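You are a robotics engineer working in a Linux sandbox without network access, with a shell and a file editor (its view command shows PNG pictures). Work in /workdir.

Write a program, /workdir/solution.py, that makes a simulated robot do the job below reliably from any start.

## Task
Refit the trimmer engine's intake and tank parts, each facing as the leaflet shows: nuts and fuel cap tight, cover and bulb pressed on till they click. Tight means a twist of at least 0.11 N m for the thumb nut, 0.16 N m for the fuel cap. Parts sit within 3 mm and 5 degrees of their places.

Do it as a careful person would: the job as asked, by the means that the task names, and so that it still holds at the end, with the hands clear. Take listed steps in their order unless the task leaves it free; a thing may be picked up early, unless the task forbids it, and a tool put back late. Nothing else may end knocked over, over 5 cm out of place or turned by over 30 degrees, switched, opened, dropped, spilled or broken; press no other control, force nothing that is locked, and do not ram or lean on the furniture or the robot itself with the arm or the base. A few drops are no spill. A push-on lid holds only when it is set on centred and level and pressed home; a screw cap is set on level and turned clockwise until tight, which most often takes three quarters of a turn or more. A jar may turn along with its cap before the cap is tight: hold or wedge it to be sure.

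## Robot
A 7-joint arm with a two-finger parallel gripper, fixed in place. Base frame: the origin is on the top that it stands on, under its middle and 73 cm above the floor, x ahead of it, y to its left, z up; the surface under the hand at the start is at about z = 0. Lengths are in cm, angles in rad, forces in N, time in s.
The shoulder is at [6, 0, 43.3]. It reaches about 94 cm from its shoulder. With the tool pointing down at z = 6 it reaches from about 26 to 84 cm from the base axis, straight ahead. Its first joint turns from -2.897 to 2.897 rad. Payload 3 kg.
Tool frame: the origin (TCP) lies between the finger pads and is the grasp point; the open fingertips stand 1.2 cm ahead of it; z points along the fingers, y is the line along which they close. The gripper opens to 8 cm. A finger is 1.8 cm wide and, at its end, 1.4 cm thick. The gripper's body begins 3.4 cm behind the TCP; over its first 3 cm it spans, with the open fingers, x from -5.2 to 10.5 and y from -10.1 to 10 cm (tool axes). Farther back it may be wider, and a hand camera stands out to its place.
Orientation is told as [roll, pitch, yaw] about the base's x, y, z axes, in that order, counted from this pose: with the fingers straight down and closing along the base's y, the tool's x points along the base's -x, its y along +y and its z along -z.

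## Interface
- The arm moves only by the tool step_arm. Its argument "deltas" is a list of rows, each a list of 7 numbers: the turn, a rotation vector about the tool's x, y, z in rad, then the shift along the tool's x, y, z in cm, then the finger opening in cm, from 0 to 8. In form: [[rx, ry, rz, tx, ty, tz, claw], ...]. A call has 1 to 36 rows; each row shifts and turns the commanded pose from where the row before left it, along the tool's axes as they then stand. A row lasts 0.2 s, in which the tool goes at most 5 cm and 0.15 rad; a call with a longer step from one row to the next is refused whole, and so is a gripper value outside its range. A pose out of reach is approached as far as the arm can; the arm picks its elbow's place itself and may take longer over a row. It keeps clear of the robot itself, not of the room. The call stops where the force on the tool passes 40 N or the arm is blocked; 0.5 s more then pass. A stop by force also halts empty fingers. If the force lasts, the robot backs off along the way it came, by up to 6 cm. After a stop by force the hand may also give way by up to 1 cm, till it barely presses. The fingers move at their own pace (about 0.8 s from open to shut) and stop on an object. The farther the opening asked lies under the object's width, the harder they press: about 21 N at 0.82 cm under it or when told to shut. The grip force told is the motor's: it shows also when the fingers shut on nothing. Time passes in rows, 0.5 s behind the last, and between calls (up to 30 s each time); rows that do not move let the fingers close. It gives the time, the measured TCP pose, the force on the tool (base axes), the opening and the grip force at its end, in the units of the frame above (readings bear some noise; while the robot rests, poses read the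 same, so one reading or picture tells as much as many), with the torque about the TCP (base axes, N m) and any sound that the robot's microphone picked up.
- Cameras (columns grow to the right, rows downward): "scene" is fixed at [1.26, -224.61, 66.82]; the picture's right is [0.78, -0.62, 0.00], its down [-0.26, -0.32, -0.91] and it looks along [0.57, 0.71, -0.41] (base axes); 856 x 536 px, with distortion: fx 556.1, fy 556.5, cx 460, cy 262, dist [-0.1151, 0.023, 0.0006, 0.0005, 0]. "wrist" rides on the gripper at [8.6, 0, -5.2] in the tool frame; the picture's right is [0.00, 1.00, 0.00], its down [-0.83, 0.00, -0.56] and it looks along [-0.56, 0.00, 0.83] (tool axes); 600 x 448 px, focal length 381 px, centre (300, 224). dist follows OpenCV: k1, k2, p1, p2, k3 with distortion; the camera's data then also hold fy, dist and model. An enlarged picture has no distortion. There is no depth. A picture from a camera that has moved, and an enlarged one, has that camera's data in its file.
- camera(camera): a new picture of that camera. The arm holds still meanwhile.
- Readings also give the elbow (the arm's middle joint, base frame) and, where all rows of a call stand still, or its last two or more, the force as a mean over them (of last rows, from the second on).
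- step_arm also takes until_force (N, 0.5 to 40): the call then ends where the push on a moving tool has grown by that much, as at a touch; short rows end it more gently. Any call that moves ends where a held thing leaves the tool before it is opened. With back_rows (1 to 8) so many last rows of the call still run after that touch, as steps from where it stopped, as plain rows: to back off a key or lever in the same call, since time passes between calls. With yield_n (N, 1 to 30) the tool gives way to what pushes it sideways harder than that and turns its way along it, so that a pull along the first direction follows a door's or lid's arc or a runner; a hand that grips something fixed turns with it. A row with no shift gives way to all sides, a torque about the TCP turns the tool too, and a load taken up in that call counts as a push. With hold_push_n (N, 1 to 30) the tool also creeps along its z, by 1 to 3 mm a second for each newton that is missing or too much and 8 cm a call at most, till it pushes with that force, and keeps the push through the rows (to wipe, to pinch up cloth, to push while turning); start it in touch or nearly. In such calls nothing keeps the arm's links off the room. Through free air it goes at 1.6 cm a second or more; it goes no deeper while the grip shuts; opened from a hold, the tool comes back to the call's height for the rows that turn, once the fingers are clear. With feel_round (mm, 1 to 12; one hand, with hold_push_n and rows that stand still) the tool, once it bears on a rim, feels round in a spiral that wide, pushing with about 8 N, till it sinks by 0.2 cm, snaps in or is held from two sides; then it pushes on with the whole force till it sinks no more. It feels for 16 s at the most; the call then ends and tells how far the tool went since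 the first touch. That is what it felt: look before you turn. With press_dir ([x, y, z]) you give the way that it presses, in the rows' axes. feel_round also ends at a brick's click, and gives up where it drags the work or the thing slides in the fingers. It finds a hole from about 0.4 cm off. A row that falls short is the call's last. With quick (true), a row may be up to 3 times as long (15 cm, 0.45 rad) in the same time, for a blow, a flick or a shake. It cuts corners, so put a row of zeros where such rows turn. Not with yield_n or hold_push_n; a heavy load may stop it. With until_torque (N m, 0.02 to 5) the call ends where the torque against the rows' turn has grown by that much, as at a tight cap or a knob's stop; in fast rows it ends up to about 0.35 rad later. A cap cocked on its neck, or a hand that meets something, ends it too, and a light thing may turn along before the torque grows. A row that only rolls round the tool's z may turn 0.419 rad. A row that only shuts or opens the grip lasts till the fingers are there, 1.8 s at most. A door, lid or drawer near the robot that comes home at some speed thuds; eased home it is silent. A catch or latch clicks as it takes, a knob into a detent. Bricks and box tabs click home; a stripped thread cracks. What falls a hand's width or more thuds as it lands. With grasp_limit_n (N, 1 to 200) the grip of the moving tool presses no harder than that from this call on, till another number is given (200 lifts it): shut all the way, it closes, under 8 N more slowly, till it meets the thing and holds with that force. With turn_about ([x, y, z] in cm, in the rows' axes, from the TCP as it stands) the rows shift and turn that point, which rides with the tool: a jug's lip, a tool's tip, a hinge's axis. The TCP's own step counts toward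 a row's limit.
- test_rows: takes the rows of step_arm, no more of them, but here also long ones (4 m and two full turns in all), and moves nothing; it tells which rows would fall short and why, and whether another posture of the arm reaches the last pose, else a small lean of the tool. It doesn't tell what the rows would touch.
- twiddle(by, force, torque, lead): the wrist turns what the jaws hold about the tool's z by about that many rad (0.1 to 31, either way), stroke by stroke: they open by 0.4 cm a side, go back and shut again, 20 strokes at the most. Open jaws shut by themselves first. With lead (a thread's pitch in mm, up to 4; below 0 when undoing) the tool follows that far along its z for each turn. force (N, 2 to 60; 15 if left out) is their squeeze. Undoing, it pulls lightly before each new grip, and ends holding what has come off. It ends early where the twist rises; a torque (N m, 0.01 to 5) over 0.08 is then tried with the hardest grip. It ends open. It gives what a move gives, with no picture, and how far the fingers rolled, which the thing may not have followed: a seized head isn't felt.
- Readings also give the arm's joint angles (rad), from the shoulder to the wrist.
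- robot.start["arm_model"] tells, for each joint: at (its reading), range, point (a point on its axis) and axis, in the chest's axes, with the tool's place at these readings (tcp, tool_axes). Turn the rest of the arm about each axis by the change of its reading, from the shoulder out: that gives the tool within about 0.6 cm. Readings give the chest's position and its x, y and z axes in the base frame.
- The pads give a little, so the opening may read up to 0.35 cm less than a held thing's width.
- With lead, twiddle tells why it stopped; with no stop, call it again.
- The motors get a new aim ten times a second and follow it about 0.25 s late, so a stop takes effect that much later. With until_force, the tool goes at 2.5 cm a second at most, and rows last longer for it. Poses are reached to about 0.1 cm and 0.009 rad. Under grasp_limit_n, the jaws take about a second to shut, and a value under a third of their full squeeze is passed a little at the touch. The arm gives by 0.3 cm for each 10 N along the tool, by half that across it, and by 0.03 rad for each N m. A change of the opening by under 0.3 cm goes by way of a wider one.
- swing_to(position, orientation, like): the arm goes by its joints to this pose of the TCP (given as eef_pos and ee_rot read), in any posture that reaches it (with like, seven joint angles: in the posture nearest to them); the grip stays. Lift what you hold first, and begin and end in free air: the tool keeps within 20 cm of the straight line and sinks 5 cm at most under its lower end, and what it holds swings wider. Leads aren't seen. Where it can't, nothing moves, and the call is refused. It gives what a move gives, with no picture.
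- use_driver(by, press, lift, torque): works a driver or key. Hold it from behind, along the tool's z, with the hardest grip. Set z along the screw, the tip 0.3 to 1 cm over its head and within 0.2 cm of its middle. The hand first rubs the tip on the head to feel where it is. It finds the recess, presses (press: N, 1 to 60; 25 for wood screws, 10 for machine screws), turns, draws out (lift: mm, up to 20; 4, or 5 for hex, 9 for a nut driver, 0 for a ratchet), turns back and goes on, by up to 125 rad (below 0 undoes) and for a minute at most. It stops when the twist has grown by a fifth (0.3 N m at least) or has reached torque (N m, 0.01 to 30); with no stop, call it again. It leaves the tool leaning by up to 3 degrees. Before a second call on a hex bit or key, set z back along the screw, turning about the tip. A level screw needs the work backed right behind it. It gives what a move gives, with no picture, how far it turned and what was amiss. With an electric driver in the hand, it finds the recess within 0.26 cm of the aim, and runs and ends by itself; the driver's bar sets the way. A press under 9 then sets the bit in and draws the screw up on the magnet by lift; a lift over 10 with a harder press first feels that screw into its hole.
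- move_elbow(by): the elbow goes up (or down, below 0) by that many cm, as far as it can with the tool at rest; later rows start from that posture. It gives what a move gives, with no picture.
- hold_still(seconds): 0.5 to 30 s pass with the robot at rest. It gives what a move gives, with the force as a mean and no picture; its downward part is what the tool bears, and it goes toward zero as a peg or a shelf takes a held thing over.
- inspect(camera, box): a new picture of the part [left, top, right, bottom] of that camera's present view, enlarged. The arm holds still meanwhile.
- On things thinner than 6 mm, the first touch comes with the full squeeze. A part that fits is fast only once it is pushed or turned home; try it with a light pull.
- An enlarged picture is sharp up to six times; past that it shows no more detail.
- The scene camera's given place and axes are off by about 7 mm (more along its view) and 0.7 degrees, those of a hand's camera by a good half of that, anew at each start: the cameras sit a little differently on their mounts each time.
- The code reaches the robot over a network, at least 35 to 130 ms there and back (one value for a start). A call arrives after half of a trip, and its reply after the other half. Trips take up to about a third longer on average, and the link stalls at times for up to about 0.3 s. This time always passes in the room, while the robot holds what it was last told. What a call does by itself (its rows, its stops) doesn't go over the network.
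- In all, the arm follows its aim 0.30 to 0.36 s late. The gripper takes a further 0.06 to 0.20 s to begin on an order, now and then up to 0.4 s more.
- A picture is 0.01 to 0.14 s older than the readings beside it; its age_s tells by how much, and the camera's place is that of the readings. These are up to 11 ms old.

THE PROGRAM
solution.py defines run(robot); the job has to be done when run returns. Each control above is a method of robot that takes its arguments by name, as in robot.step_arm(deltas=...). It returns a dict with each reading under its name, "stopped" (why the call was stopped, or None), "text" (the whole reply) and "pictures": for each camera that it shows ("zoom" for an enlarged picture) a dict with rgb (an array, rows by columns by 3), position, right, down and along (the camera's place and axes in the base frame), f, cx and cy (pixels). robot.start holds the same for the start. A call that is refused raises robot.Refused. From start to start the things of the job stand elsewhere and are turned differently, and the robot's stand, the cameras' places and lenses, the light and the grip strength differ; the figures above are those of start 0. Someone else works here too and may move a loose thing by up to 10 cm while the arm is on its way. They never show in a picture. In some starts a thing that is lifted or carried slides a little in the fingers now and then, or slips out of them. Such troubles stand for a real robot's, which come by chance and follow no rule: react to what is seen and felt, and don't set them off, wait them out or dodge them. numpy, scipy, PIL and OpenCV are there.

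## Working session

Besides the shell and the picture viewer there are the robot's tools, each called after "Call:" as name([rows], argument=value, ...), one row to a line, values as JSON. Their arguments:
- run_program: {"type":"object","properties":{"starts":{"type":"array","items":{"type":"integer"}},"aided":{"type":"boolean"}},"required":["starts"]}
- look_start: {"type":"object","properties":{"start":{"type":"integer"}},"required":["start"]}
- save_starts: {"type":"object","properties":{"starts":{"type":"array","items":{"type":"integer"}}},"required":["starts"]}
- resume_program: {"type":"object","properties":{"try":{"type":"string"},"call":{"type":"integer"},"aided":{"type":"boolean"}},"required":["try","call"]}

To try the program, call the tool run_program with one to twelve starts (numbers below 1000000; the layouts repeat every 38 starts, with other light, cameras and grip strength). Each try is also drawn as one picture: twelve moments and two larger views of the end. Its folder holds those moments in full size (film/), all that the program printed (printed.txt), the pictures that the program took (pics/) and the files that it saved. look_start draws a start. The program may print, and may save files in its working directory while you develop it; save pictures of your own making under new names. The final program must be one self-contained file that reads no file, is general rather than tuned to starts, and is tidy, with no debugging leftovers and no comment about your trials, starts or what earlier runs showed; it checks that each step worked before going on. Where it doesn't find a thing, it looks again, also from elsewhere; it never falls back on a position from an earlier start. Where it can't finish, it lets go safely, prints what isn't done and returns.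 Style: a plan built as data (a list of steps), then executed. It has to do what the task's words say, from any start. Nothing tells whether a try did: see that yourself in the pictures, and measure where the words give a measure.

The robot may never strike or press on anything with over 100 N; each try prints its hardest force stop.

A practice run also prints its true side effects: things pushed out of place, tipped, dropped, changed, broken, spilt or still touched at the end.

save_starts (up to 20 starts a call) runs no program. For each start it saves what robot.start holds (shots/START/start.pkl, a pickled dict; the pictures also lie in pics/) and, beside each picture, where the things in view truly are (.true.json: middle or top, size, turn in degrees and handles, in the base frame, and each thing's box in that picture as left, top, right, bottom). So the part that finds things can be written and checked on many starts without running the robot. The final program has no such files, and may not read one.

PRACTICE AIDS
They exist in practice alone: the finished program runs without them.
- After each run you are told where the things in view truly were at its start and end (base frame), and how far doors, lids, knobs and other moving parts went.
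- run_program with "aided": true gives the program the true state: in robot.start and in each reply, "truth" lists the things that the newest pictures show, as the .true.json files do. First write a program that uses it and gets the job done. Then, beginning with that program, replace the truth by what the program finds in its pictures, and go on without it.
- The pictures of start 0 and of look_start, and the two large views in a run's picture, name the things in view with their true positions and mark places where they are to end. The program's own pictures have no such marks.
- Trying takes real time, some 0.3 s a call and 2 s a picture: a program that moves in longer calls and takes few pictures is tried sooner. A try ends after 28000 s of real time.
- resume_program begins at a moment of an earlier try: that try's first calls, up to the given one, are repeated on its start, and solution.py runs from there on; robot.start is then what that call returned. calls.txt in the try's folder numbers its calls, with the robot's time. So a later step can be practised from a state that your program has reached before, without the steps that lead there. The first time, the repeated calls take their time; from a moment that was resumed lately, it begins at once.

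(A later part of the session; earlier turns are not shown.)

```bash
cd /workdir && cat src/d_view.py src/e_find.py
```

```text
# ---------------------------------------------------------------- pictures

STEP = 0.5          # pixels between the samples taken across an edge
CLEAR_EDGE = 4.0    # contrast per pixel from which on an edge counts in full
DIRECTIONS = 12
NEAR = (0.12, 0.09, 0.06, 0.045, 0.035, 0.03, 0.03)     # how far off edges are sought, round by round of a fit
FAR = (0.3, 0.3, 0.2, 0.2, *NEAR)


class Lens:
    """What has to be put right in the hand camera's told pose."""

    def __init__(self):
        self.shift, self.turn = np.zeros(3), np.eye(3)   # against the tool's readings, in base axes
        self.nominal = np.eye(4)                         # the told camera in the tool's frame
        self.mount = np.eye(4)                           # the true camera in the told one's frame

    def steadied(self, told):
        result = shifted(told, -self.shift)
        result[:3, :3] = self.turn.T @ told[:3, :3]
        return result

    def compare(self, pairs):
        """Learn how told camera poses follow from tool readings."""
        first = pairs[0][0][:3, :3].T @ pairs[0][1][:3, :3]
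        rows = np.vstack([np.c_[tool[:3, :3], np.eye(3)] for tool, _ in pairs] + [0.3 * np.eye(6)[3:]])
        gaps = [np.c_[told[:3, 3] - tool[:3, 3],
                      Rotation.from_matrix(told[:3, :3] @ (tool[:3, :3] @ first).T).as_rotvec()]
                for tool, told in pairs]
        shifts, turns = np.linalg.lstsq(rows, np.vstack(gaps + [np.zeros((3, 2))]), rcond=None)[0].T
        self.nominal = pose(shifts[:3], turns[:3])
        self.nominal[:3, :3] = self.nominal[:3, :3] @ first
        self.shift, self.turn = shifts[3:], pose(turn=turns[3:])[:3, :3]


class View:
    """A picture of the hand camera, taken with the fingers at some gap."""

    def __init__(self, picture, lens, gap):
        self.rgb = np.ascontiguousarray(picture["rgb"][..., :3]).astype(np.float32)
        self.tones = 16 * np.sqrt(cv2.GaussianBlur(self.rgb, (0, 0), 0.9) + 6)
        self.told = pose(picture["position"])
        axes = np.column_stack([picture[name] for name in ("right", "down", "along")])
        self.told[:3, :3] = Rotation.from_matrix(axes).as_matrix()
        self.lens, self.gap = lens, gap
        self.focal = float(picture["f"])
        self.centre = np.array([picture["cx"], picture["cy"]]) - 0.5
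        self.size = np.array(self.rgb.shape[1::-1])

    @property
    def camera(self):
        return self.lens.steadied(self.told) @ self.lens.mount

    @property
    def tool(self):
        return self.lens.steadied(self.told) @ inverse(self.lens.nominal)

    def pixels(self, points):
        local = apply(inverse(self.camera), points)
        return self.focal * local[..., :2] / np.maximum(local[..., 2:], 1e-2) + self.centre

    def on_level(self, pixels, height):
        """The points at a height that these pixels show."""
        pixels = np.atleast_2d(pixels)
        rays = np.c_[(pixels - self.centre) / self.focal, np.ones(len(pixels))] @ self.camera[:3, :3].T
        eye = self.camera[:3, 3]
        return eye + rays * (height - eye[2]) / np.minimum(rays[:, 2:], -1e-3)

    def scale(self, point):
        """Pixels to the cm at a point."""
        return self.focal / max(apply(inverse(self.camera), point)[2], 5.0)

    def shows(self, points, margin=3):
        pixels, to_tool = self.pixels(points), inverse(self.tool)
        inside = ((pixels > margin) & (pixels < self.size - 1 - margin)).all(1)
        return inside & ~hidden(fingers(self.gap), apply(to_tool, points), apply(to_tool, self.camera[:3, 3]), 0.13)

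    def outline(self, shape, frame):
        """The shape's edge points that this picture shows, and points a little farther along each edge."""
        eye = apply(inverse(frame), self.camera[:3, 3])
        edges = np.vstack([piece.edges(eye) for piece in shape])
        edges = edges[~hidden(shape, edges[:, :3], eye) & self.shows(apply(frame, edges[:, :3]))]
        return apply(frame, edges[:, :3]), apply(frame, edges[:, :3] + 0.01 * edges[:, 3:])

    def directions(self, points, ahead):
        """Which of the edge maps belongs to each piece of an outline."""
        along = self.pixels(ahead) - self.pixels(points)
        return np.rint(np.arctan2(along[:, 1], along[:, 0]) * DIRECTIONS / np.pi).astype(int) % DIRECTIONS

    @cached_property
    def hues(self):
        logs = np.log(self.rgb + 8)
        red, blue = logs[..., 0] - logs[..., 1], logs[..., 2] - logs[..., 1]
        hues = np.dstack([red, blue, logs.max(2)])
        wood = (red > 0) & (red < 0.35) & (blue > -0.55) & (blue < -0.15)
        return hues - (np.median(hues[wood], 0) if wood.mean() > 0.05 else np.float32([0.14, -0.24, 4.8]))

    @cached_property
    def edge_maps(self):
        """For each direction, how clearly an edge runs that way at each pixel (0 to 1)."""
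        right, down = (cv2.Sobel(self.tones, -1, *order) / 8 for order in ((1, 0), (0, 1)))
        rr, rd, dd = (right * right).sum(2), (right * down).sum(2), (down * down).sum(2)
        maps = []
        for angle in np.arange(DIRECTIONS) * np.pi / DIRECTIONS:
            cos, sin = float(np.cos(angle)), float(np.sin(angle))
            along = np.maximum(cos * cos * rr + 2 * cos * sin * rd + sin * sin * dd, 0)
            rise = np.maximum(np.sqrt(np.maximum(rr + dd - along, 0)) - 2 * np.sqrt(along) - 0.7, 0)
            maps.append(rise / (rise + CLEAR_EDGE))
        return maps


def sample(image, pixels):
    pixels = pixels.astype(np.float32)
    return cv2.remap(image, pixels[..., 0], pixels[..., 1], cv2.INTER_LINEAR, borderMode=cv2.BORDER_REPLICATE)


class Trace:
    """A shape's visible edge points, each matched to the likeliest edge within some cm of it."""

    def __init__(self, view, shape, frame, tolerance):
        self.points, ahead = view.outline(shape, frame)
        self.pulls, self.misses, self.weights = np.zeros((0, 3)), np.zeros(0), np.zeros(0)
        if not len(self.points):
            return
        scale = view.scale(self.points.mean(0))
        spread = max(tolerance * scale, 1.0)
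        pixels = view.pixels(self.points)
        along = view.pixels(ahead) - pixels
        along /= np.linalg.norm(along, axis=1, keepdims=True) + 1e-12
        across = np.c_[-along[:, 1], along[:, 0]]
        reach = int((3 * spread + 3) / STEP)
        steps = STEP * np.arange(-reach, reach + 1)
        lines = pixels[:, None] + steps[:, None] * across[:, None]
        before, on, after = (sample(view.tones, lines + side * along[:, None]) for side in (-1.5, 0, 1.5))
        mean = (before + on + after) / 3
        rise = np.linalg.norm(mean[:, 2:] - mean[:, :-2], axis=2) / (2 * STEP)
        askew = np.linalg.norm(after - before, axis=2)[:, 1:-1] / 3
        contrast = cv2.GaussianBlur(np.maximum(rise - askew, 0), (5, 1), 1.0)
        misses, strength = self.peaks(contrast, steps[2:-2], spread)
        self.misses, self.weights = misses / scale, strength / (1 + (misses / spread) ** 2) ** 2
        local = apply(inverse(view.camera), self.points)
        pulls = view.focal / local[:, 2:] * np.c_[across, -(across * local[:, :2]).sum(1) / local[:, 2]]
        self.pulls = pulls @ view.camera[:3, :3].T / scale

    @staticmethod
    def peaks(contrast, away, spread):
        left, here, right = contrast[:, :-2], contrast[:, 1:-1], contrast[:, 2:]
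        tops = (here >= left) & (here > right) & (here > 0.35 * cv2.dilate(here, np.ones((1, 21))))
        merit = tops * here / (here + 2 * CLEAR_EDGE) / (1 + (away / (2 * spread)) ** 2)
        best = np.arange(len(here)), merit.argmax(1)
        left, here, right = left[best], here[best], right[best]
        between = np.clip((right - left) / np.maximum(4 * here - 2 * left - 2 * right, 1e-6), -1, 1)
        return away[best[1]] + STEP * between, np.clip((here - 1) / (CLEAR_EDGE - 1), 0, 1) * (merit[best] > 0)

    def slopes(self, pivot):
        """How the edge points move across their edges as the shape shifts and turns in a frame."""
        pulls = self.pulls @ pivot[:3, :3]
        return np.c_[pulls, np.cross(apply(inverse(pivot), self.points), pulls)]


def support(view, shape, frame):
    """The share of a shape's edges that the picture bears out."""
    weights = Trace(view, shape, frame, 0.05).weights
    return float(weights.sum() / max(len(weights), 30))


def sweep(view, shape, frame, ranges, pivot=None, grain=0.1):
    """The best pose on a grid of shifts and turns about a pivot."""
    pivot = frame if pivot is None else pivot
    points, ahead = (apply(inverse(pivot), some) for some in view.outline(shape, frame))
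    if len(points) < 10:
        return frame
    points, ahead = points[::len(points) // 200 + 1], ahead[::len(points) // 200 + 1]
    steps = np.repeat([grain, grain / np.linalg.norm(points, axis=1).mean()], 3)
    axes = [step * np.arange(-round(span / step), round(span / step) + 1) for span, step in zip(ranges, steps)]
    shifts, turns = np.array(list(product(*axes[:3]))), list(product(*axes[3:]))
    slack = max(grain * view.scale(apply(pivot, points.mean(0))), 1.0)
    patch = np.ones((2 * int(slack / 2) + 1,) * 2)
    maps = np.array([np.pad(cv2.GaussianBlur(cv2.dilate(one, patch), (0, 0), slack / 2.5), 1)
                     for one in view.edge_maps])
    best, result = -1.0, frame
    for turn in turns:
        turned = pivot @ pose(turn=turn)
        direction = view.directions(apply(turned, points), apply(turned, ahead))
        pixels = view.pixels(apply(turned, points) + (shifts @ pivot[:3, :3].T)[:, None])
        pixels = np.clip(np.rint(pixels) + 1, 0, view.size + 1).astype(int)
        scores = maps[direction, pixels[..., 1], pixels[..., 0]].mean(1)
        if scores.max() > best:
            best, result = scores.max(), pivot @ pose(shifts[scores.argmax()], turn) @ inverse(pivot) @ frame
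    return result


def refine(views, shape, frame, spreads, pivot=None, tolerances=NEAR):
    """Fit a pose to the edges; `spreads` tells how far it may be off along and about the pivot's axes."""
    pivot = frame if pivot is None else pivot
    own, change = inverse(pivot) @ frame, np.zeros(6)
    stiffness = np.diag((0.06 / np.maximum(spreads, 1e-5)) ** 2)
    for tolerance in tolerances:
        moved = pivot @ pose(change[:3], change[3:])
        normal, pull = stiffness.copy(), -stiffness @ change
        for view in views:
            trace = Trace(view, shape, moved @ own, tolerance)
            slopes = trace.slopes(moved)
            normal += slopes.T @ (slopes * trace.weights[:, None])
            pull += slopes.T @ (trace.weights * trace.misses)
        change += np.linalg.solve(normal, pull)
    return pivot @ pose(change[:3], change[3:]) @ own


def fit_level(view, part, frame, reach, plumb=0.02):
    """Fit a part that may be so many cm to the side of a pose; gives the pose and its support."""
    turn = bool(part.period) * min(reach / part.radius, 0.25)
    frame = sweep(view, part.shape, frame, (reach, reach, 0, 0, 0, turn), pose(frame[:3, 3]))
    frame = refine([view], part.shape, frame, (0.3, 0.3, plumb, 0, 0, turn / 2), pose(frame[:3, 3]))
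    return frame, support(view, part.shape, frame)


def likeliest(view, part, fitted, expected, level, plumb):
    """Slide a fitted pose along the line of sight, which one picture tells poorly, to where it surprises least.

    `level` and `plumb` tell how far the part may be from where it is expected, sideways and in height.
    """
    here, there = (apply(frame, part.height / 2 * UP) for frame in (fitted, expected))
    sight = here - view.camera[:3, 3]
    shifts = np.linspace(-1.5, 1.5, 601)[:, None] * sight / np.linalg.norm(sight)
    misses = here + shifts - there
    surprise = (3 * np.log1p((misses[:, :2] ** 2).sum(1) / (3 * level ** 2)) + (misses[:, 2] / plumb) ** 2 +
                (shifts ** 2).sum(1) * (part.radius / 0.04) ** 2 / (sight @ sight))
    return shifted(fitted, shifts[surprise.argmin()])


def calibrate(views, lens, shape, frame, tolerances, apparent=None):
    """Fit the camera's mount and the pose of a level thing together.

    `apparent` may give, for each view, the pose that this view alone shows; then the start may be far off.
    """
    stiffness = np.diag((0.12 / np.array([0.3, 0.3, 0.5, 0.007, 0.007, 0.007, 9, 9, 9, 1])) ** 2)
    apparent = apparent and [inverse(view.camera) @ seen for view, seen in zip(views, apparent)]
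    for tolerance in tolerances:
        normal, pull = stiffness.copy(), -stiffness @ np.r_[offset(np.eye(4), lens.mount), np.zeros(4)]
        for number, view in enumerate(views):
            seen = view.camera @ apparent[number] if apparent else frame
            trace = Trace(view, shape, seen, 0.05 if apparent else tolerance)
            ahead = trace.slopes(frame) @ offset(frame, seen)
            weights = trace.weights / (1 + (ahead / tolerance) ** 2)
            slopes = np.c_[-trace.slopes(view.camera), trace.slopes(frame)[:, [0, 1, 2, 5]]]
            normal += slopes.T @ (slopes * weights[:, None])
            pull += slopes.T @ (weights * (trace.misses + ahead))
        change = np.linalg.solve(normal, pull)
        lens.mount = lens.mount @ pose(change[:3], change[3:6])
        frame = frame @ upright(change[6:9], change[9])
    return frame


# ---------------------------------------------------------------- finding by colour

# Logs of red to green, of blue to green and of the brightness, against the bench's wood: middles, then spreads.
COLOURS = {
    "black": ((-0.19, 0.31, -1.0), (0.12, 0.15, 0.7)),
    "steel": ((-0.17, 0.26, 0.2), (0.11, 0.12, 0.6)),
    "white": ((-0.17, 0.25, 0.6), (0.10, 0.12, 0.4)),
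    "cream": ((-0.16, 0.17, 0.5), (0.09, 0.10, 0.4)),
    "green": ((-0.64, 0.08, 0.1), (0.25, 0.15, 0.7)),
    "blue": ((-0.72, 0.58, 0.2), (0.30, 0.20, 0.5)),
    "yellow": ((0.02, -0.84, 0.4), (0.12, 0.30, 0.6)),
    "brass": ((0.08, -0.42, 0.0), (0.16, 0.25, 0.9)),
    "orange": ((0.46, -0.62, 0.4), (0.22, 0.35, 0.6)),
    "maroon": ((0.17, 0.13, -0.35), (0.11, 0.11, 0.45)),
    "red": ((0.55, 0.22, 0.2), (0.33, 0.18, 0.55)),
}
CELL = 0.25


def likeness(view, colour):
    middle, spread = np.array(COLOURS[colour], np.float32)
    return 1 / (1 + (((view.hues - middle) / spread) ** 2).sum(2) ** 3)


def surround(part):
    """Points a little outside a part's top, where its colour must have ended."""
    top = part.marks[0][1]
    return top * (*(1 + 1.1 / np.abs(top[:, :2]).max(0)), 1)


def sightings(view, part, height, count=3):
    """The likeliest upright poses of a part at a height, by its colours alone, with their scores."""
    middle = view.on_level(view.size / 2, height)[0]
    span = min(np.abs(view.on_level(view.size * [[0, 0], [0, 1], [1, 0], [1, 1]], height) - middle).max(), 45)
    steps = np.arange(-span, span, CELL)
    grid = middle + np.stack(np.meshgrid(steps, steps, 0, indexing="ij"), -1)[:, :, 0]
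    layers = []
    for colour, points in [*part.marks, (part.marks[0][0], surround(part))]:
        spots = grid + points[0, 2] * UP
        seen = view.shows(spots.reshape(-1, 3)).reshape(grid.shape[:2])
        layers.append((sample(likeness(view, colour), view.pixels(spots)) * seen, points))
    outside, points = layers.pop()
    if part is not ENGINE:
        layers.append((seen - outside, points))
    best, yaws = np.zeros(grid.shape[:2], np.float32), np.zeros(grid.shape[:2])
    for yaw in np.arange(0, part.period or 0.01, max(0.4 / part.radius, 0.03)):
        scores = 1.0
        for layer, points in layers:
            cells = np.rint(apply(upright((0, 0, 0), yaw), points)[:, :2] / CELL).astype(int)
            scores = scores * (0.1 + 0.9 * sum(np.roll(layer, -cell, (0, 1)) for cell in cells) / len(cells))
        yaws[scores > best] = yaw
        best = np.maximum(best, scores)
    found = []
    for _ in range(count):
        cell = np.unravel_index(cv2.GaussianBlur(best, (0, 0), 0.6).argmax(), best.shape)
        found.append((float(best[cell]), upright(grid[cell], yaws[cell])))
        best[np.linalg.norm(grid - grid[cell], axis=2) < min(part.radius, 3) + 0.5] = 0
    return found
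```

```bash
cd /workdir && cat src/e_stray.py src/f_arm.py src/g_grasp.py src/g_plan.py
```

```text
# ---------------------------------------------------------------- finding a part that may lie anyhow

def coloured(view, part):
    return np.max([likeness(view, colour) for colour, _ in part.marks], 0)


def changes(view, before, height):
    """How clearly each pixel differs from an earlier picture from about the same place (0 to 1)."""
    pixels = np.indices(view.size, np.float32).T
    old = sample(before.tones, before.pixels(view.on_level(pixels.reshape(-1, 2), height)).reshape(pixels.shape))
    old *= np.median(view.tones / old, (0, 1))
    patch = np.ones((3, 3))
    gaps = np.maximum(view.tones - cv2.dilate(old, patch), cv2.erode(old, patch) - view.tones)
    return np.clip((np.linalg.norm(np.maximum(gaps, 0), axis=2) - 4) / 12, 0, 1)


def arrivals(pairs, part, engine, twins, count=4):
    """Places where something of a part's colour has turned up, by pairs of new and earlier pictures."""
    steps = np.arange(-50, 50, 0.5), np.arange(-32, 24, 0.5), np.arange(BOARD - 1, 10, 0.8)
    local = np.stack(np.meshgrid(*steps), -1).reshape(-1, 3)
    grid = apply(engine, local)
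    votes, voters = np.zeros(len(grid)), np.ones(len(grid))
    for view, before in pairs:
        signs = (0.03 + changes(view, before, engine[2, 3] + BOARD + 2)) * (0.15 + coloured(view, part))
        signs = cv2.GaussianBlur(signs, (0, 0), 0.5 * min(part.radius, 4) * view.scale(engine[:3, 3] + BOARD * UP))
        seen = np.flatnonzero(view.shows(grid))
        seen = seen[~hidden(ENGINE_BULK, local[seen], apply(inverse(engine), view.camera[:3, 3]), -0.5)]
        columns, rows = np.rint(view.pixels(grid[seen])).astype(int).T
        votes[seen] += signs[rows, columns]
        voters[seen] += 1
    scores, places = votes / voters, []
    for shape, frame in twins:
        scores[distances(shape, frame, grid) < 1.5] *= 0.5
    for _ in range(count):
        places.append(grid[scores.argmax()])
        scores[np.linalg.norm((grid - places[-1]) * (1, 1, 0.4), axis=1) < 0.5 * part.radius + 2] = 0
    return places


def attitudes(part, step=0.28):
    """Turns spread evenly over all the ways in which a part can lie."""
    count = int(4 * np.pi / step ** 2)
    for number in range(count // 2 if part.two_sided else count):
        for spin in np.arange(0, part.period or step, step):
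            tilt = np.arccos(1 - 2 * number / (count - 1))
            yield upright((0, 0, 0), 2.4 * number) @ pose(turn=(0, tilt, 0)) @ upright((0, 0, 0), spin)


class Chart:
    """A picture's edges and colours at a coarse grain, to score a pose under many shifts at once."""

    def __init__(self, view, part, centre, shifts, grain):
        self.view, self.part, self.step = view, part, grain * view.scale(centre)
        self.cells = np.rint((view.pixels(centre + shifts) - view.pixels(centre)) / self.step).astype(int)
        self.reach = np.abs(self.cells).max()
        edges = np.array([cv2.dilate(one, np.ones((2 * int(self.step / 2) + 1,) * 2)) for one in view.edge_maps])
        edges = np.maximum(edges, 0.8 * np.maximum(np.roll(edges, 1, 0), np.roll(edges, -1, 0)))
        maps = [cv2.resize(cv2.GaussianBlur(one, (0, 0), 0.6 * self.step), None, fx=1 / self.step, fy=1 / self.step)
                for one in [*edges, coloured(view, part)]]
        side = 2 * self.reach + 1
        self.windows = sliding_window_view(np.pad(maps, ((0, 0), (side, side), (side, side))), (side, side), (1, 2))

    def mean(self, layers, points):
        corners = np.rint((self.view.pixels(points) + 0.5) / self.step - 0.5).astype(int) + self.reach + 1
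        columns, rows = np.clip(corners, 0, np.array(self.windows.shape[2:0:-1]) - 1).T
        return self.windows[layers, rows, columns].sum(0) / max(len(points), 20)

    def scores(self, frame):
        points, ahead = (some[::len(some) // 80 + 1] for some in self.view.outline(self.part.shape, frame))
        scores = self.mean(self.view.directions(points, ahead), points)
        scores *= 0.2 + self.mean(DIRECTIONS, apply(frame, self.part.core))
        return scores[self.cells[:, 1] + self.reach, self.cells[:, 0] + self.reach]


def credit(views, part, frame):
    """How well the pictures bear out a part's edges and its colour."""
    edges = np.mean([support(view, part.shape, frame) for view in views])
    colour = np.mean([sample(coloured(view, part), view.pixels(apply(frame, part.core))[None]) for view in views])
    return edges * min(0.4 + 2 * colour, 0.95 + 0.1 * colour)


def evidence(views, part, frame):
    """Edges borne out less edges missing; unlike their share, this does not favour a part's plainer side."""
    return sum((Trace(view, part.shape, frame, 0.05).weights - 0.45).sum() for view in views)


def fit_anyhow(views, part, centre, twins):
    """The best pose of a part that lies near a point, with its credit; `twins` are known things that look like it."""
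    grain, reach = (0.25, 2.2 + 0.15 * part.radius) if part.period else (0.15, 2.2)
    shifts = np.array(list(product(np.arange(-reach, reach, grain), repeat=3)))
    shifts = shifts[np.linalg.norm(shifts, axis=1) < reach]
    charts, rough = [Chart(view, part, centre, shifts, grain) for view in views], []
    for turn in attitudes(part):
        frame = pose(centre) @ turn @ pose(-part.middle)
        scores = sum(chart.scores(frame) for chart in charts)
        rough.append((scores.max(), shifted(frame, shifts[scores.argmax()])))

    def polished(frame):
        frame = refine(views, part.shape, frame, (1, 1, 1, 0.3, 0.3, 0.3), frame @ pose(part.middle), FAR)
        taken = any(np.median(distances(*twin, apply(frame, part.core))) < 0 for twin in twins)
        return 0.0 if taken else credit(views, part, frame), frame

    best = max((polished(frame) for _, frame in sorted(rough, key=first_of)[-24:]), key=first_of)
    middles = pose(part.middle), pose(part.shape[0].wire.mean(0))
    flips = [polished(best[1] @ at @ pose(turn=HALF * axis) @ inverse(at)) for at in middles for axis in np.eye(3)]
    score, frame = max((fit for fit in [best, *flips] if fit[0] >= 0.8 * best[0]),
                       key=lambda fit: evidence(views, part, fit[1]))
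    if part.two_sided and frame[2, 2] < 0:
        frame = frame @ pose(part.height * UP, (0, HALF, 0))
    return score, frame


# ---------------------------------------------------------------- the arm

SHOULDER = np.array([6.0, 0.0, 43.3])
FOLDED, STRETCHED = 22.5, 70.3          # least and greatest distance from the shoulder to the wrist
ROLL_MIDDLE, ROLL_RANGE = 0.785, 2.6    # the hand's yaw against the arm's heading


class Trouble(Exception):
    """A step did not go as planned."""


def heading(place):
    return float(np.arctan2(place[1] - SHOULDER[1], place[0] - SHOULDER[0]))


def roll_of(tool):
    """How far the wrist is rolled from the middle of its range."""
    return wrap(yaw_of(tool) - heading(tool[:3, 3]) - ROLL_MIDDLE)


def stretch(tool):
    """The distance from the shoulder to the wrist."""
    flange = tool[:3, 3] - 20.7 * tool[:3, 2] - SHOULDER
    along = flange @ tool[:3, 2]
    return float(np.hypot(along, np.linalg.norm(flange - along * tool[:3, 2]) - 8.8))


def comfortable(tool):
    return FOLDED < stretch(tool) < STRETCHED and abs(roll_of(tool)) < ROLL_RANGE


def strain(tool):
    """How awkward a pose is for the arm."""
    angle = heading(tool[:3, 3])
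    if not comfortable(tool) or tool[:2, 2] @ (np.cos(angle), np.sin(angle)) > 0.72:
        return np.inf
    return 0.02 * (roll_of(tool) + 0.5) ** 2 + 0.2 * max(stretch(tool) - STRETCHED + 1, 0)


def eased(tool):
    """The pose, moved out from the base as far as it takes to keep the elbow from folding up."""
    angle = heading(tool[:3, 3])
    while stretch(tool) < np.interp(tool[2, 3], (6, 22), (FOLDED, FOLDED + 6)):
        tool = shifted(tool, (0.2 * np.cos(angle), 0.2 * np.sin(angle), 0))
    return tool


def route(start, end, height):
    """Poses that lead up to a height, across and down again."""
    corners = [start, *(shifted(tool, UP * max(height - tool[2, 3], 0)) for tool in (start, end)), end]
    legs = [between(here, there, 3.0) for here, there in zip(corners, corners[1:]) if not np.allclose(here, there)]
    return [eased(tool) for leg in legs for tool in leg] or [end]


def between(start, end, pace):
    """Poses along a straight line, at most `pace` cm apart, turning the way the wrist allows."""
    yaws = [heading(tool[:3, 3]) + ROLL_MIDDLE + roll_of(tool) for tool in (start, end)]
    first, last = (np.r_[tool[:3, 3], yaw, offset(upright(tool[:3, 3], yaw), tool @ FINGERS_DOWN)[3:]]
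                   for tool, yaw in zip((start, end), yaws))
    way = last - first
    count = int(max(np.linalg.norm(way[:3]) / pace, (abs(way[3]) + np.linalg.norm(way[4:])) / 0.14)) + 1
    stations = (first + way * (step + 1) / count for step in range(count))
    return [upright(at[:3], at[3]) @ pose(turn=at[4:]) @ FINGERS_DOWN for at in stations]


class Arm:
    """Moves the tool.  `aim` follows the commanded pose, which is steadier than single readings."""

    def __init__(self, robot):
        self.robot, self.opening, self.clicks = robot, 8.0, 0
        self.note(robot.start)
        self.adopt()

    def note(self, reply):
        self.reply = reply
        self.tool = pose(reply["eef_pos"], Rotation.from_euler("xyz", reply["ee_rot"]).as_rotvec()) @ FINGERS_DOWN
        self.gap = float(reply["finger_gap"])
        self.clicks += any(line.startswith("heard") and ("snap" in line or "click" in line)
                           for line in reply["text"].splitlines())
        return reply

    def adopt(self):
        """Start afresh from the last reading, after a move whose end the robot chose."""
        self.aim, self.doubt = self.tool, np.array([0.07, 0.003]) ** 2

    def blend(self, travel, scatter):
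        self.doubt += (self.doubt[1] * travel ** 2 + 0.005 ** 2, 0.0002 ** 2)
        gain = self.doubt / (self.doubt + np.array([scatter, 0.003]) ** 2)
        error = offset(self.aim, self.tool) * np.repeat(gain, 3)
        self.aim, self.doubt = self.aim @ pose(error[:3], error[3:]), self.doubt * (1 - gain)

    @property
    def place(self):
        return self.aim[:3, 3]

    def rows(self, targets, pace):
        rows, here = [], self.aim
        for target in targets:
            for there in between(here, target, pace):
                step = offset(here, there)
                rows.append([*step[3:].round(3).tolist(), *step[:3].round(2).tolist(), self.opening])
                here = here @ pose(rows[-1][3:6], rows[-1][:3])
        return rows

    def still(self, count):
        return [[0.0] * 6 + [self.opening] for _ in range(count)]

    def send(self, rows, **options):
        """Run rows; tells why they were stopped, or None."""
        for first in range(0, len(rows), 36):
            some = rows[first:first + 36]
            way = [self.aim]
            for row in some:
                way.append(way[-1] @ pose(row[3:6], row[:3]))
            reply = self.note(self.robot.step_arm(deltas=some, **options))
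            stopped = reply["stopped"] or ("out of reach" if "out of reach" in reply["text"] else None)
            self.aim = way[-1]
            if "on the row's line" in reply["text"] and np.allclose(way[0][:3, :3], way[-1][:3, :3]):
                along = way[-1][:3, 3] - way[0][:3, 3]
                self.aim = shifted(way[-1], along * ((self.tool[:3, 3] - self.place) @ along) / (along @ along + 1e-9))
            elif stopped or "hold_push_n" in options:
                self.adopt()
            if np.linalg.norm(self.tool[:3, 3] - self.place) > 1.5:
                self.adopt()
            if stopped:
                return stopped
        return None

    def push(self, target, pace, rest=2, **options):
        """A straight move that may end in touch."""
        stopped = self.send(self.rows([target], pace) + self.still(rest), **options)
        self.doubt[0] += 0.03 ** 2
        return stopped

    def go(self, *targets, pace=3.5, rest=2, **options):
        """A move through free air."""
        start = self.place
        stopped = self.send(self.rows(targets, pace) + self.still(rest), **options)
        if stopped:
            raise Trouble(f"a move was cut short ({stopped})")
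        self.blend(np.linalg.norm(self.place - start), 0.03 if "yield_n" in options else 0.05 + 0.03 * pace)

    def creep(self, target):
        """A short, exact move that ends at any touch."""
        self.go(target, pace=0.2, yield_n=8, until_force=8)

    def travel(self, target, height):
        way = route(self.aim, target, height)
        if not self.reaches(way):
            raise Trouble("the way is out of reach")
        self.go(*way)

    def straighten(self):
        """Bring the elbow back over the line from the shoulder to the tool."""
        joints = self.reply["joint angles"]
        if abs(joints[2]) > 0.3:
            like = [heading(self.place), 0.2, 0.0, joints[3], 0.0, joints[5], -roll_of(self.aim) - ROLL_MIDDLE]
            angles = Rotation.from_matrix((self.aim @ FINGERS_DOWN)[:3, :3]).as_euler("xyz")
            self.note(self.robot.swing_to(position=self.place.tolist(), orientation=angles.tolist(), like=like))
            self.adopt()

    def grip(self, opening, **options):
        self.opening = round(float(np.clip(opening, 0, 8)), 2)
        return self.send(self.still(2), **options)

    def reaches(self, way):
        stations = [self.aim, *way[::-(len(way) // 36 + 1)][::-1]]
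        steps = [offset(here, there) for here, there in zip(stations, stations[1:])]
        rows = [[*step[3:].tolist(), *step[:3].tolist(), self.opening] for step in steps]
        return "every row is in reach" in self.robot.test_rows(deltas=rows)["text"]


class Eyes:
    def __init__(self, robot, arm):
        self.robot, self.arm, self.lens = robot, arm, Lens()
        self.pairs = []
        self.first = self.wide()
        self.lens.compare(self.pairs)

    def view(self, picture):
        view = View(picture, self.lens, self.arm.gap)
        self.pairs.append((self.arm.tool, view.told))
        return view

    def wide(self):
        return self.view(self.robot.camera(camera="wrist")["pictures"]["wrist"])

    def close(self, points, margin):
        """An enlarged picture that holds these points and so many cm round them."""
        local = apply(inverse(self.arm.tool @ self.lens.nominal @ self.lens.mount), points)
        scales = self.first.focal / np.maximum(local[:, 2:], 3.0)
        size = self.first.size
        low = np.clip(((local[:, :2] - margin) * scales).min(0) + self.first.centre, 0, size)
        high = np.clip(((local[:, :2] + margin) * scales).max(0) + self.first.centre, 0, size)
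        half = size / 2 * np.clip(max(((high - low) / size).max(), scales.mean() / 60), 1 / 6, 0.98)
        middle = np.clip((low + high) / 2, half, size - half)
        box = [int(round(value)) for value in (*(middle - half), *(middle + half))]
        return self.view(self.robot.inspect(camera="wrist", box=box)["pictures"]["zoom"])

    def study(self, shape, frame, margin=1.0):
        return self.close(skeleton(shape, frame), margin)

    def aimed(self, point, distance, yaw, pitch):
        """The tool's pose from which the camera looks at a point."""
        camera = tool_pose((0, 0, 0), yaw, pitch) @ self.lens.nominal
        return tool_pose(point - distance * camera[:3, 2] - camera[:3, 3], yaw, pitch)


# ---------------------------------------------------------------- ways to hold a part

PLAYS = (0.4, 0.8, 1.6)     # by how much the fingers may be opened beyond a part
LEANS = np.arange(-22, 31) * 0.05
UPWARD = np.array([tool_pose((0, 0, 0), 0, lean)[2, :3] for lean in LEANS])     # in the tool's axes, at each lean
UNDERSIDE = (wire(hand(4)) @ UPWARD.T).min(0)                                   # of the hand, at each lean


@dataclass(frozen=True, eq=False)
class Grasp:
    tool: np.ndarray    # in the part's frame
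    width: float
    play: float = PLAYS[-1]


class Room:
    """Things to keep clear of, each a shape with its pose."""

    def __init__(self, things):
        self.things = things
        self.wire = np.vstack([wire(*thing) for thing in things])

    def distances(self, points):
        return np.minimum.reduce([distances(*thing, points) for thing in self.things])

    def left(self, shape, frame):
        """How far a shape stays from all of them."""
        return min(self.distances(wire(shape, frame)).min(), distances(shape, frame, self.wire).min())

    def crowding(self, tool, gap):
        """A cost for bringing the hand down to a pose, where its tips may just touch what is under them."""
        if self.left(hand(gap), backed(tool, 0.15)) < 0.1:
            return np.inf
        least = min(self.left(hand(gap), backed(tool, by)) for by in (1, 3))
        return 0.3 * max(1 - least, 0) if least > 0.1 else np.inf


def backed(tool, by):
    """The pose so many cm up, in the plane in which the open fingers pass a part."""
    way = UP - tool[2, 1] * tool[:3, 1]
    return shifted(tool, by * way / np.linalg.norm(way))


def fitting_grasps(part):
    """The grasps in which a part can be fitted, each after its cost."""
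    turns = np.arange(0, WHOLE - 0.01, HALF if part.period else np.pi / 12)
    leans = np.arange(-3, 4) / 10 if part.period else np.arange(-5, 6) / 10
    for turn, lean, tips in product(turns, leans, {part.tips, max(part.tips, 0.0)}):
        if lean == 0 or tips == part.tips:
            tool = tool_pose(UP * (tips + 1.2 * np.cos(lean) + 0.9 * abs(np.sin(lean))), part.across + turn, lean)
            yield 2 * abs(lean) + tips - part.tips, Grasp(shifted(tool, -tool[:3, 2] * (0.6, 0.6, 0)), part.width)


def closing_lines(part, frame):
    """Lines along which the fingers may close on a lying part, each after whether it is square to its sides."""
    if part.period:
        lines = np.vstack([np.eye(3), -np.eye(3)])
    else:
        lines = apply(upright((0, 0, 0), np.arctan2(frame[2, 1], frame[2, 0])), ring(1, 0, count=24))
    square = [line for line in lines @ frame[:3, :3].T if abs(line[2]) < 0.65]
    skew = [line for line in ring(1, 0, count=24) if all(line @ other < 0.995 for other in square)]
    return [(True, line) for line in square] + [(False, line) for line in skew]


def any_grasps(part, frame):
    """Grasps that are good enough to move a part, after their cost with that of the best way to set it down."""
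    points = wire(part.bulk, frame)
    for square, line in closing_lines(part, frame):
        level = tool_pose(apply(frame, part.middle), np.arctan2(-line[0], line[1]), 0, np.arcsin(line[2]))
        for lean in np.arange(-1.0, 1.01, 0.1 if square else 0.2):
            tool = level @ pose(turn=(0, lean, 0))
            local = apply(inverse(tool), points)
            for share in np.arange(-0.75, 0.76, 0.25 if square else 0.375):
                aside = share * np.abs(local[:, 0]).max()
                _, across, along = local[np.abs(local[:, 0] - aside) < 0.65].T
                width = np.ptp(across)
                touch = max(along[across < across.min() + 0.06].min(), along[across > across.max() - 0.06].min())
                for bite in (1.3, 0.8, 0.5, 0.3, 0.15) if width < 7.6 else ():
                    place = (aside, across.min() + width / 2, touch + bite - 1.2)
                    grasp = Grasp(inverse(frame) @ tool @ pose(place), width)
                    if part.period or width > part.width - 0.06 or not square:
                        cost = 0.5 * abs(lean) + 0.3 * abs(share) + 0.25 / bite + (0 if square else 1.5)
                        yield cost + settings(part, grasp)[0, 0], grasp


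def settings(part, grasp):
    """Ways to set a held part down, the most upright first: rows of cost, lean and height of the tool."""
    upward = UPWARD @ grasp.tool[:3, :3].T
    tilts = np.arccos(np.clip(np.abs(upward[:, 2]) if part.two_sided else upward[:, 2], -1, 1))
    feet = ((wire(part.bulk) - grasp.tool[:3, 3]) @ upward.T).min(0)
    costs = 2 * tilts + 0.5 * np.abs(LEANS) + 2 * np.maximum(feet - UNDERSIDE, 0)
    return np.c_[costs, LEANS, -np.minimum(feet, UNDERSIDE)][costs.argsort()]


# ---------------------------------------------------------------- the plan

@dataclass(frozen=True, eq=False)
class Step:
    part: Part
    seat: tuple             # where the part's origin belongs, in the engine's frame
    entry: float            # height over the seat at which it first meets the engine
    perch: float = 0.0      # height over the seat at which it rests until it is fastened
    press: float = 0.0      # the push with which it is made to click
    twist: float = 0.0      # N m at which it is tight
    lead: float = 0.0       # of its thread
    in_box: bool = False    # it lines up with the air box, which the nuts may have turned a little


BOX_SEAT, FLOOR = 5.0, 5.8

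PLAN = [
    Step(GASKET, (0, 0, 0.0), entry=STUD_TIP),
    Step(SPACER, (0, 0, 0.15), entry=STUD_TIP - 0.15),
    Step(CARBURETTOR, (0, 0, 1.75), entry=STUD_TIP - 1.75),
    Step(CHOKE, (0, 0, 4.55), entry=STUD_TIP - 4.55),
    Step(AIR_BOX, (0, 0, BOX_SEAT), entry=STUD_TIP - BOX_SEAT),
    Step(NUT, (2.0, 0, FLOOR), entry=STUD_TIP - FLOOR, perch=0.54, twist=0.11, lead=0.08),
    Step(NUT, (-2.0, 0, FLOOR), entry=STUD_TIP - FLOOR, perch=0.54, twist=0.11, lead=0.08),
    Step(FILTER, (0, 0, FLOOR), entry=1.8, in_box=True),
    Step(COVER, (0, 0, FLOOR), entry=2.0, perch=0.58, press=20, in_box=True),
    Step(STRAINER, (*NECK, -1.45), entry=1.7),
    Step(BULB, (*PRIMER, -1.0), entry=0.85, perch=0.2, press=12),
    Step(CAP, (*NECK, -1.33), entry=2.4, perch=0.61, twist=0.16, lead=0.3),
]
```

```bash
cd /workdir && cat src/h_bench.py
```

```text
# ---------------------------------------------------------------- what lies where

LOOKOUTS = ((-24, -7), (-14, -20), (-14, 5), (0, -7), (24, -7), (14, -20), (36, -7), (14, 5))  # in the engine's frame


class Bench:
    """Looks round and keeps what is known of the engine and the parts."""

    def __init__(self, arm, eyes):
        self.arm, self.eyes = arm, eyes
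        self.engine = None
        self.box = None         # the engine's frame as the tightened air box gives it
        self.loose = {}         # step: pose in which its part was last seen or left
        self.done = []
        self.stands = []        # poses of the ribs that thin parts were found on
        self.earlier = None     # the first pictures from the lookouts

    @property
    def cruise(self):
        """A height of the tool at which a held part clears the finished engine."""
        return self.engine[2, 3] + 12.5

    def seat(self, step):
        return (self.box if step.in_box else self.engine) @ pose(step.seat)

    def others(self, step):
        """All known parts but this step's, with their poses."""
        places = {**self.loose, **{other: self.seat(other) for other in self.done}}
        return [(other.part, frame) for other, frame in places.items() if other is not step]

    def twins(self, step):
        return [(part.bulk, frame) for part, frame in self.others(step) if part.marks[0][0] == step.part.marks[0][0]]

    def room(self, step, ground=(WORK_BOARD, BENCH_TOP)):
        return Room([([*ENGINE_BULK, *ground], self.engine), *((STAND, frame) for frame in self.stands),
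                     *((part.bulk, frame) for part, frame in self.others(step))])

    def trespass(self, tool):
        """How far the hand reaches, low down, behind or beside the board, where other things stand."""
        x, y, z = (wire(PALM, inverse(self.engine) @ tool) - WORK_BOARD.middle).T
        beyond = np.maximum(np.abs(x) - WORK_BOARD.half[0], y - WORK_BOARD.half[1])
        return max((beyond - 0.7 * z).max(), 0.0)

    def move_to_see(self, point, stances, height):
        """Take the first stance in reach (distance, yaw against the arm's heading, lean); tells if there was one."""
        for distance, turn, lean in stances:
            tool = self.eyes.aimed(point, distance, heading(point) + turn, lean)
            if comfortable(tool) and self.arm.reaches(route(self.arm.aim, tool, height)):
                self.arm.travel(tool, height)
                return True
        return False

    def look_down(self, point, distance, height):
        """A wide picture of a spot on the bench, or None if the arm cannot get over it."""
        stances = [(distance, 0, lean) for lean in (0.5, 0.4, 0.3, 0.15, 0.0, 0.7)]
        return self.eyes.wide() if self.move_to_see(point, stances, height) else None

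    def find_engine(self):
        for reach, angle in product((50, 35), (0, 0.7, -0.7, 1.3, -1.3)):
            view = self.look_down(apply(upright(SHOULDER * (1, 1, 0), angle), (reach, 0, 0)), 55, 40)
            for score, frame in sightings(view, ENGINE, BOARD_TOP - BOARD, 2) if view else []:
                if score > 0.2:
                    self.engine, fit = fit_level(self.eyes.study(ENGINE.shape, frame, 2), ENGINE, frame, 1.5)
                    if fit > 0.2 and self.measure_engine():
                        return
        raise Trouble("the engine is not to be seen")

    def measure_engine(self):
        """Look at the engine from all round, to place it and to true up the camera."""
        arm, eyes, views = self.arm, self.eyes, []
        middle, facing = apply(self.engine, (0, -7, 0)), heading(self.engine[:3, 3])
        for turn, lean, distance in ((-1.2, 0.55, 30), (-1.2, 0, 26), (0.3, 0, 26), (1.1, 0.55, 30),
                                     (1.9, -0.15, 26), (3.0, 0, 26)):
            arm.travel(eyes.aimed(middle, distance, facing + turn, lean), self.cruise)
            views += [eyes.study(INTAKE, self.engine, 1.8), eyes.study(TANK, self.engine, 1.8)]
        eyes.lens.compare(eyes.pairs)
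        apparent = []
        for view, shape in zip(views, cycle((INTAKE, TANK))):
            pivot = pose(skeleton(shape, np.eye(4)).mean(0) * (1, 1, 0))
            frame = sweep(view, shape, self.engine, (2, 2, 0, 0, 0, 0.03), self.engine @ pivot, 0.15)
            apparent.append(refine([view], shape, frame, (0.5, 0.5, 0.7, 0.01, 0.01, 0.03), frame @ pivot))
        self.engine = calibrate(views, eyes.lens, ENGINE.shape, self.engine, (1, 0.5, 0.2, 0.1, 0.05), apparent)
        if np.median([support(view, ENGINE.shape, self.engine) for view in views]) < 0.45:
            eyes.lens.mount = np.eye(4)
            return False
        for shape, place, turns in ((INTAKE, (0, 0, 10), (3.0, 1.9, 0.3)), (TANK, (0, -14.3, 6), (1.9, 0.3))):
            for turn in turns:
                arm.travel(tool_pose(apply(self.engine, place), facing + turn), self.engine[2, 3] + 10)
                views.append(eyes.study(shape, self.engine))
        eyes.lens.compare(eyes.pairs)
        self.engine = calibrate(views, eyes.lens, ENGINE.shape, self.engine, (0.1, 0.06, 0.06, 0.04, 0.04, 0.03, 0.03))
        return True

    def measure_box(self):
        frame, views = self.engine @ pose(BOX_SEAT * UP), []
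        for turn in (HALF, HALF / 2, -HALF / 2, 0):
            tool = tool_pose(frame[:3, 3] + 6 * UP, yaw_of(frame) + turn)
            if comfortable(tool):
                self.arm.travel(tool, tool[2, 3])
                views.append(self.eyes.study(AIR_BOX.shape, frame))
        frame = refine(views, AIR_BOX.shape, frame, (0.15, 0.15, 0.03, 0, 0, 0.05))
        self.box = frame @ pose(-BOX_SEAT * UP)

    def survey(self, lost=None):
        """Find the parts that are still to be fitted.  What is lost, missing or moved is looked at from all round."""
        known, self.loose, views = self.loose, {}, []
        steps = [step for step in reversed(PLAN) if step not in self.done]
        try:
            for spot in LOOKOUTS:
                views.append(self.look_down(apply(self.engine, (*spot, BOARD)), 42, self.cruise))
                for step in steps:
                    if views[-1] and step not in self.loose:
                        self.spot(step, views[-1])
        finally:
            seen, self.loose = self.loose, {**known, **self.loose}
        if not self.earlier:
            self.earlier = views
            self.stands = [frame for frame in seen.values() if frame[2, 3] > self.engine[2, 3] + BOARD + RIBS / 2]
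        for step in steps:
            moved = step in known and np.linalg.norm(self.loose[step][:3, 3] - known[step][:3, 3]) > 0.6
            if step is lost or moved or step not in seen:
                self.hunt(step, [pair for pair in zip(views, self.earlier) if all(pair)])

    def spot(self, step, view):
        part, found = step.part, []
        for rest in part.rests:
            for score, frame in sightings(view, part, self.engine[2, 3] + BOARD + rest, 4):
                if score > 0.25 and self.vacant(frame) and view.shows(skeleton(part.shape, frame)).all():
                    frame, fit = fit_level(self.eyes.study(part.shape, frame, 1.5), part, frame, 0.9)
                    if fit > 0.5:
                        found.append((fit, frame))
                        break
        if found:
            self.loose[step] = max(found, key=lambda one: one[0])[1]

    def vacant(self, frame):
        """Whether no known thing stands at this place."""
        foot = np.array([[*frame[:2, 3], self.engine[2, 3] + BOARD]])
        return (distances(ENGINE_BULK, self.engine, foot)[0] > 0.01 and
                all(np.linalg.norm(frame[:2, 3] - other[:2, 3]) > step.part.width / 2 + 0.5
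                    for step, other in self.loose.items()))

    def hunt(self, step, pairs):
        """Look for a part where it was last seen, then wherever something like it has turned up."""
        places = [apply(self.loose[step], step.part.middle)] if step in self.loose else []
        best = 0.42
        for place in places + arrivals(pairs, step.part, self.engine, self.twins(step)):
            score, frame = self.examine(step, place)
            if score > best:
                best, self.loose[step] = score, frame
            if best > 0.62:
                return

    def examine(self, step, place):
        """Look at a place from all round; gives the credit and the pose of the part, were it there."""
        views = []
        for turn, lean in ((0, 0.6), (-1.2, 0.15), (0.1, 0.15), (1.6, 0.15), (3.0, 0.15)):
            stances = [(34, turn, lean), (42, turn, lean), (34, turn, lean - 0.35), (42, turn, lean + 0.25)]
            if self.move_to_see(place, stances, self.cruise):
                views.append(self.eyes.close(place[None], step.part.radius + 2.5))
        return fit_anyhow(views, step.part, place, self.twins(step)) if len(views) > 1 else (0.0, None)

    def arrived(self, step):
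        """Whether a part already lies on its seat, so that at the most it has to be fastened."""
        error = inverse(self.seat(step)) @ self.loose[step]
        turn = wrap(yaw_of(error), step.part.period) if step.part.period else 0.0
        return np.hypot(*error[:2, 3]) < 0.22 and error[2, 3] < step.perch + 0.2 and max(tilt_of(error), abs(turn)) < 0.07

    def free_spots(self, step):
        """Places on the board at which a part may be set down, each after its cost."""
        spots = apply(self.engine, dots(np.arange(-32, 33, 1.5), np.arange(-17, 4, 1.5), BOARD))
        costs = np.interp(self.room(step, ()).distances(spots + 0.5 * UP) - step.part.radius, (-2, 1, 4), (9, 1, 0))
        costs += 0.02 * np.abs(np.linalg.norm((spots - SHOULDER)[:, :2], axis=1) - 50)
        for _ in range(10):
            yield costs.min(), spots[costs.argmin()]
            costs[np.linalg.norm(spots - spots[costs.argmin()], axis=1) < 4] = np.inf
```

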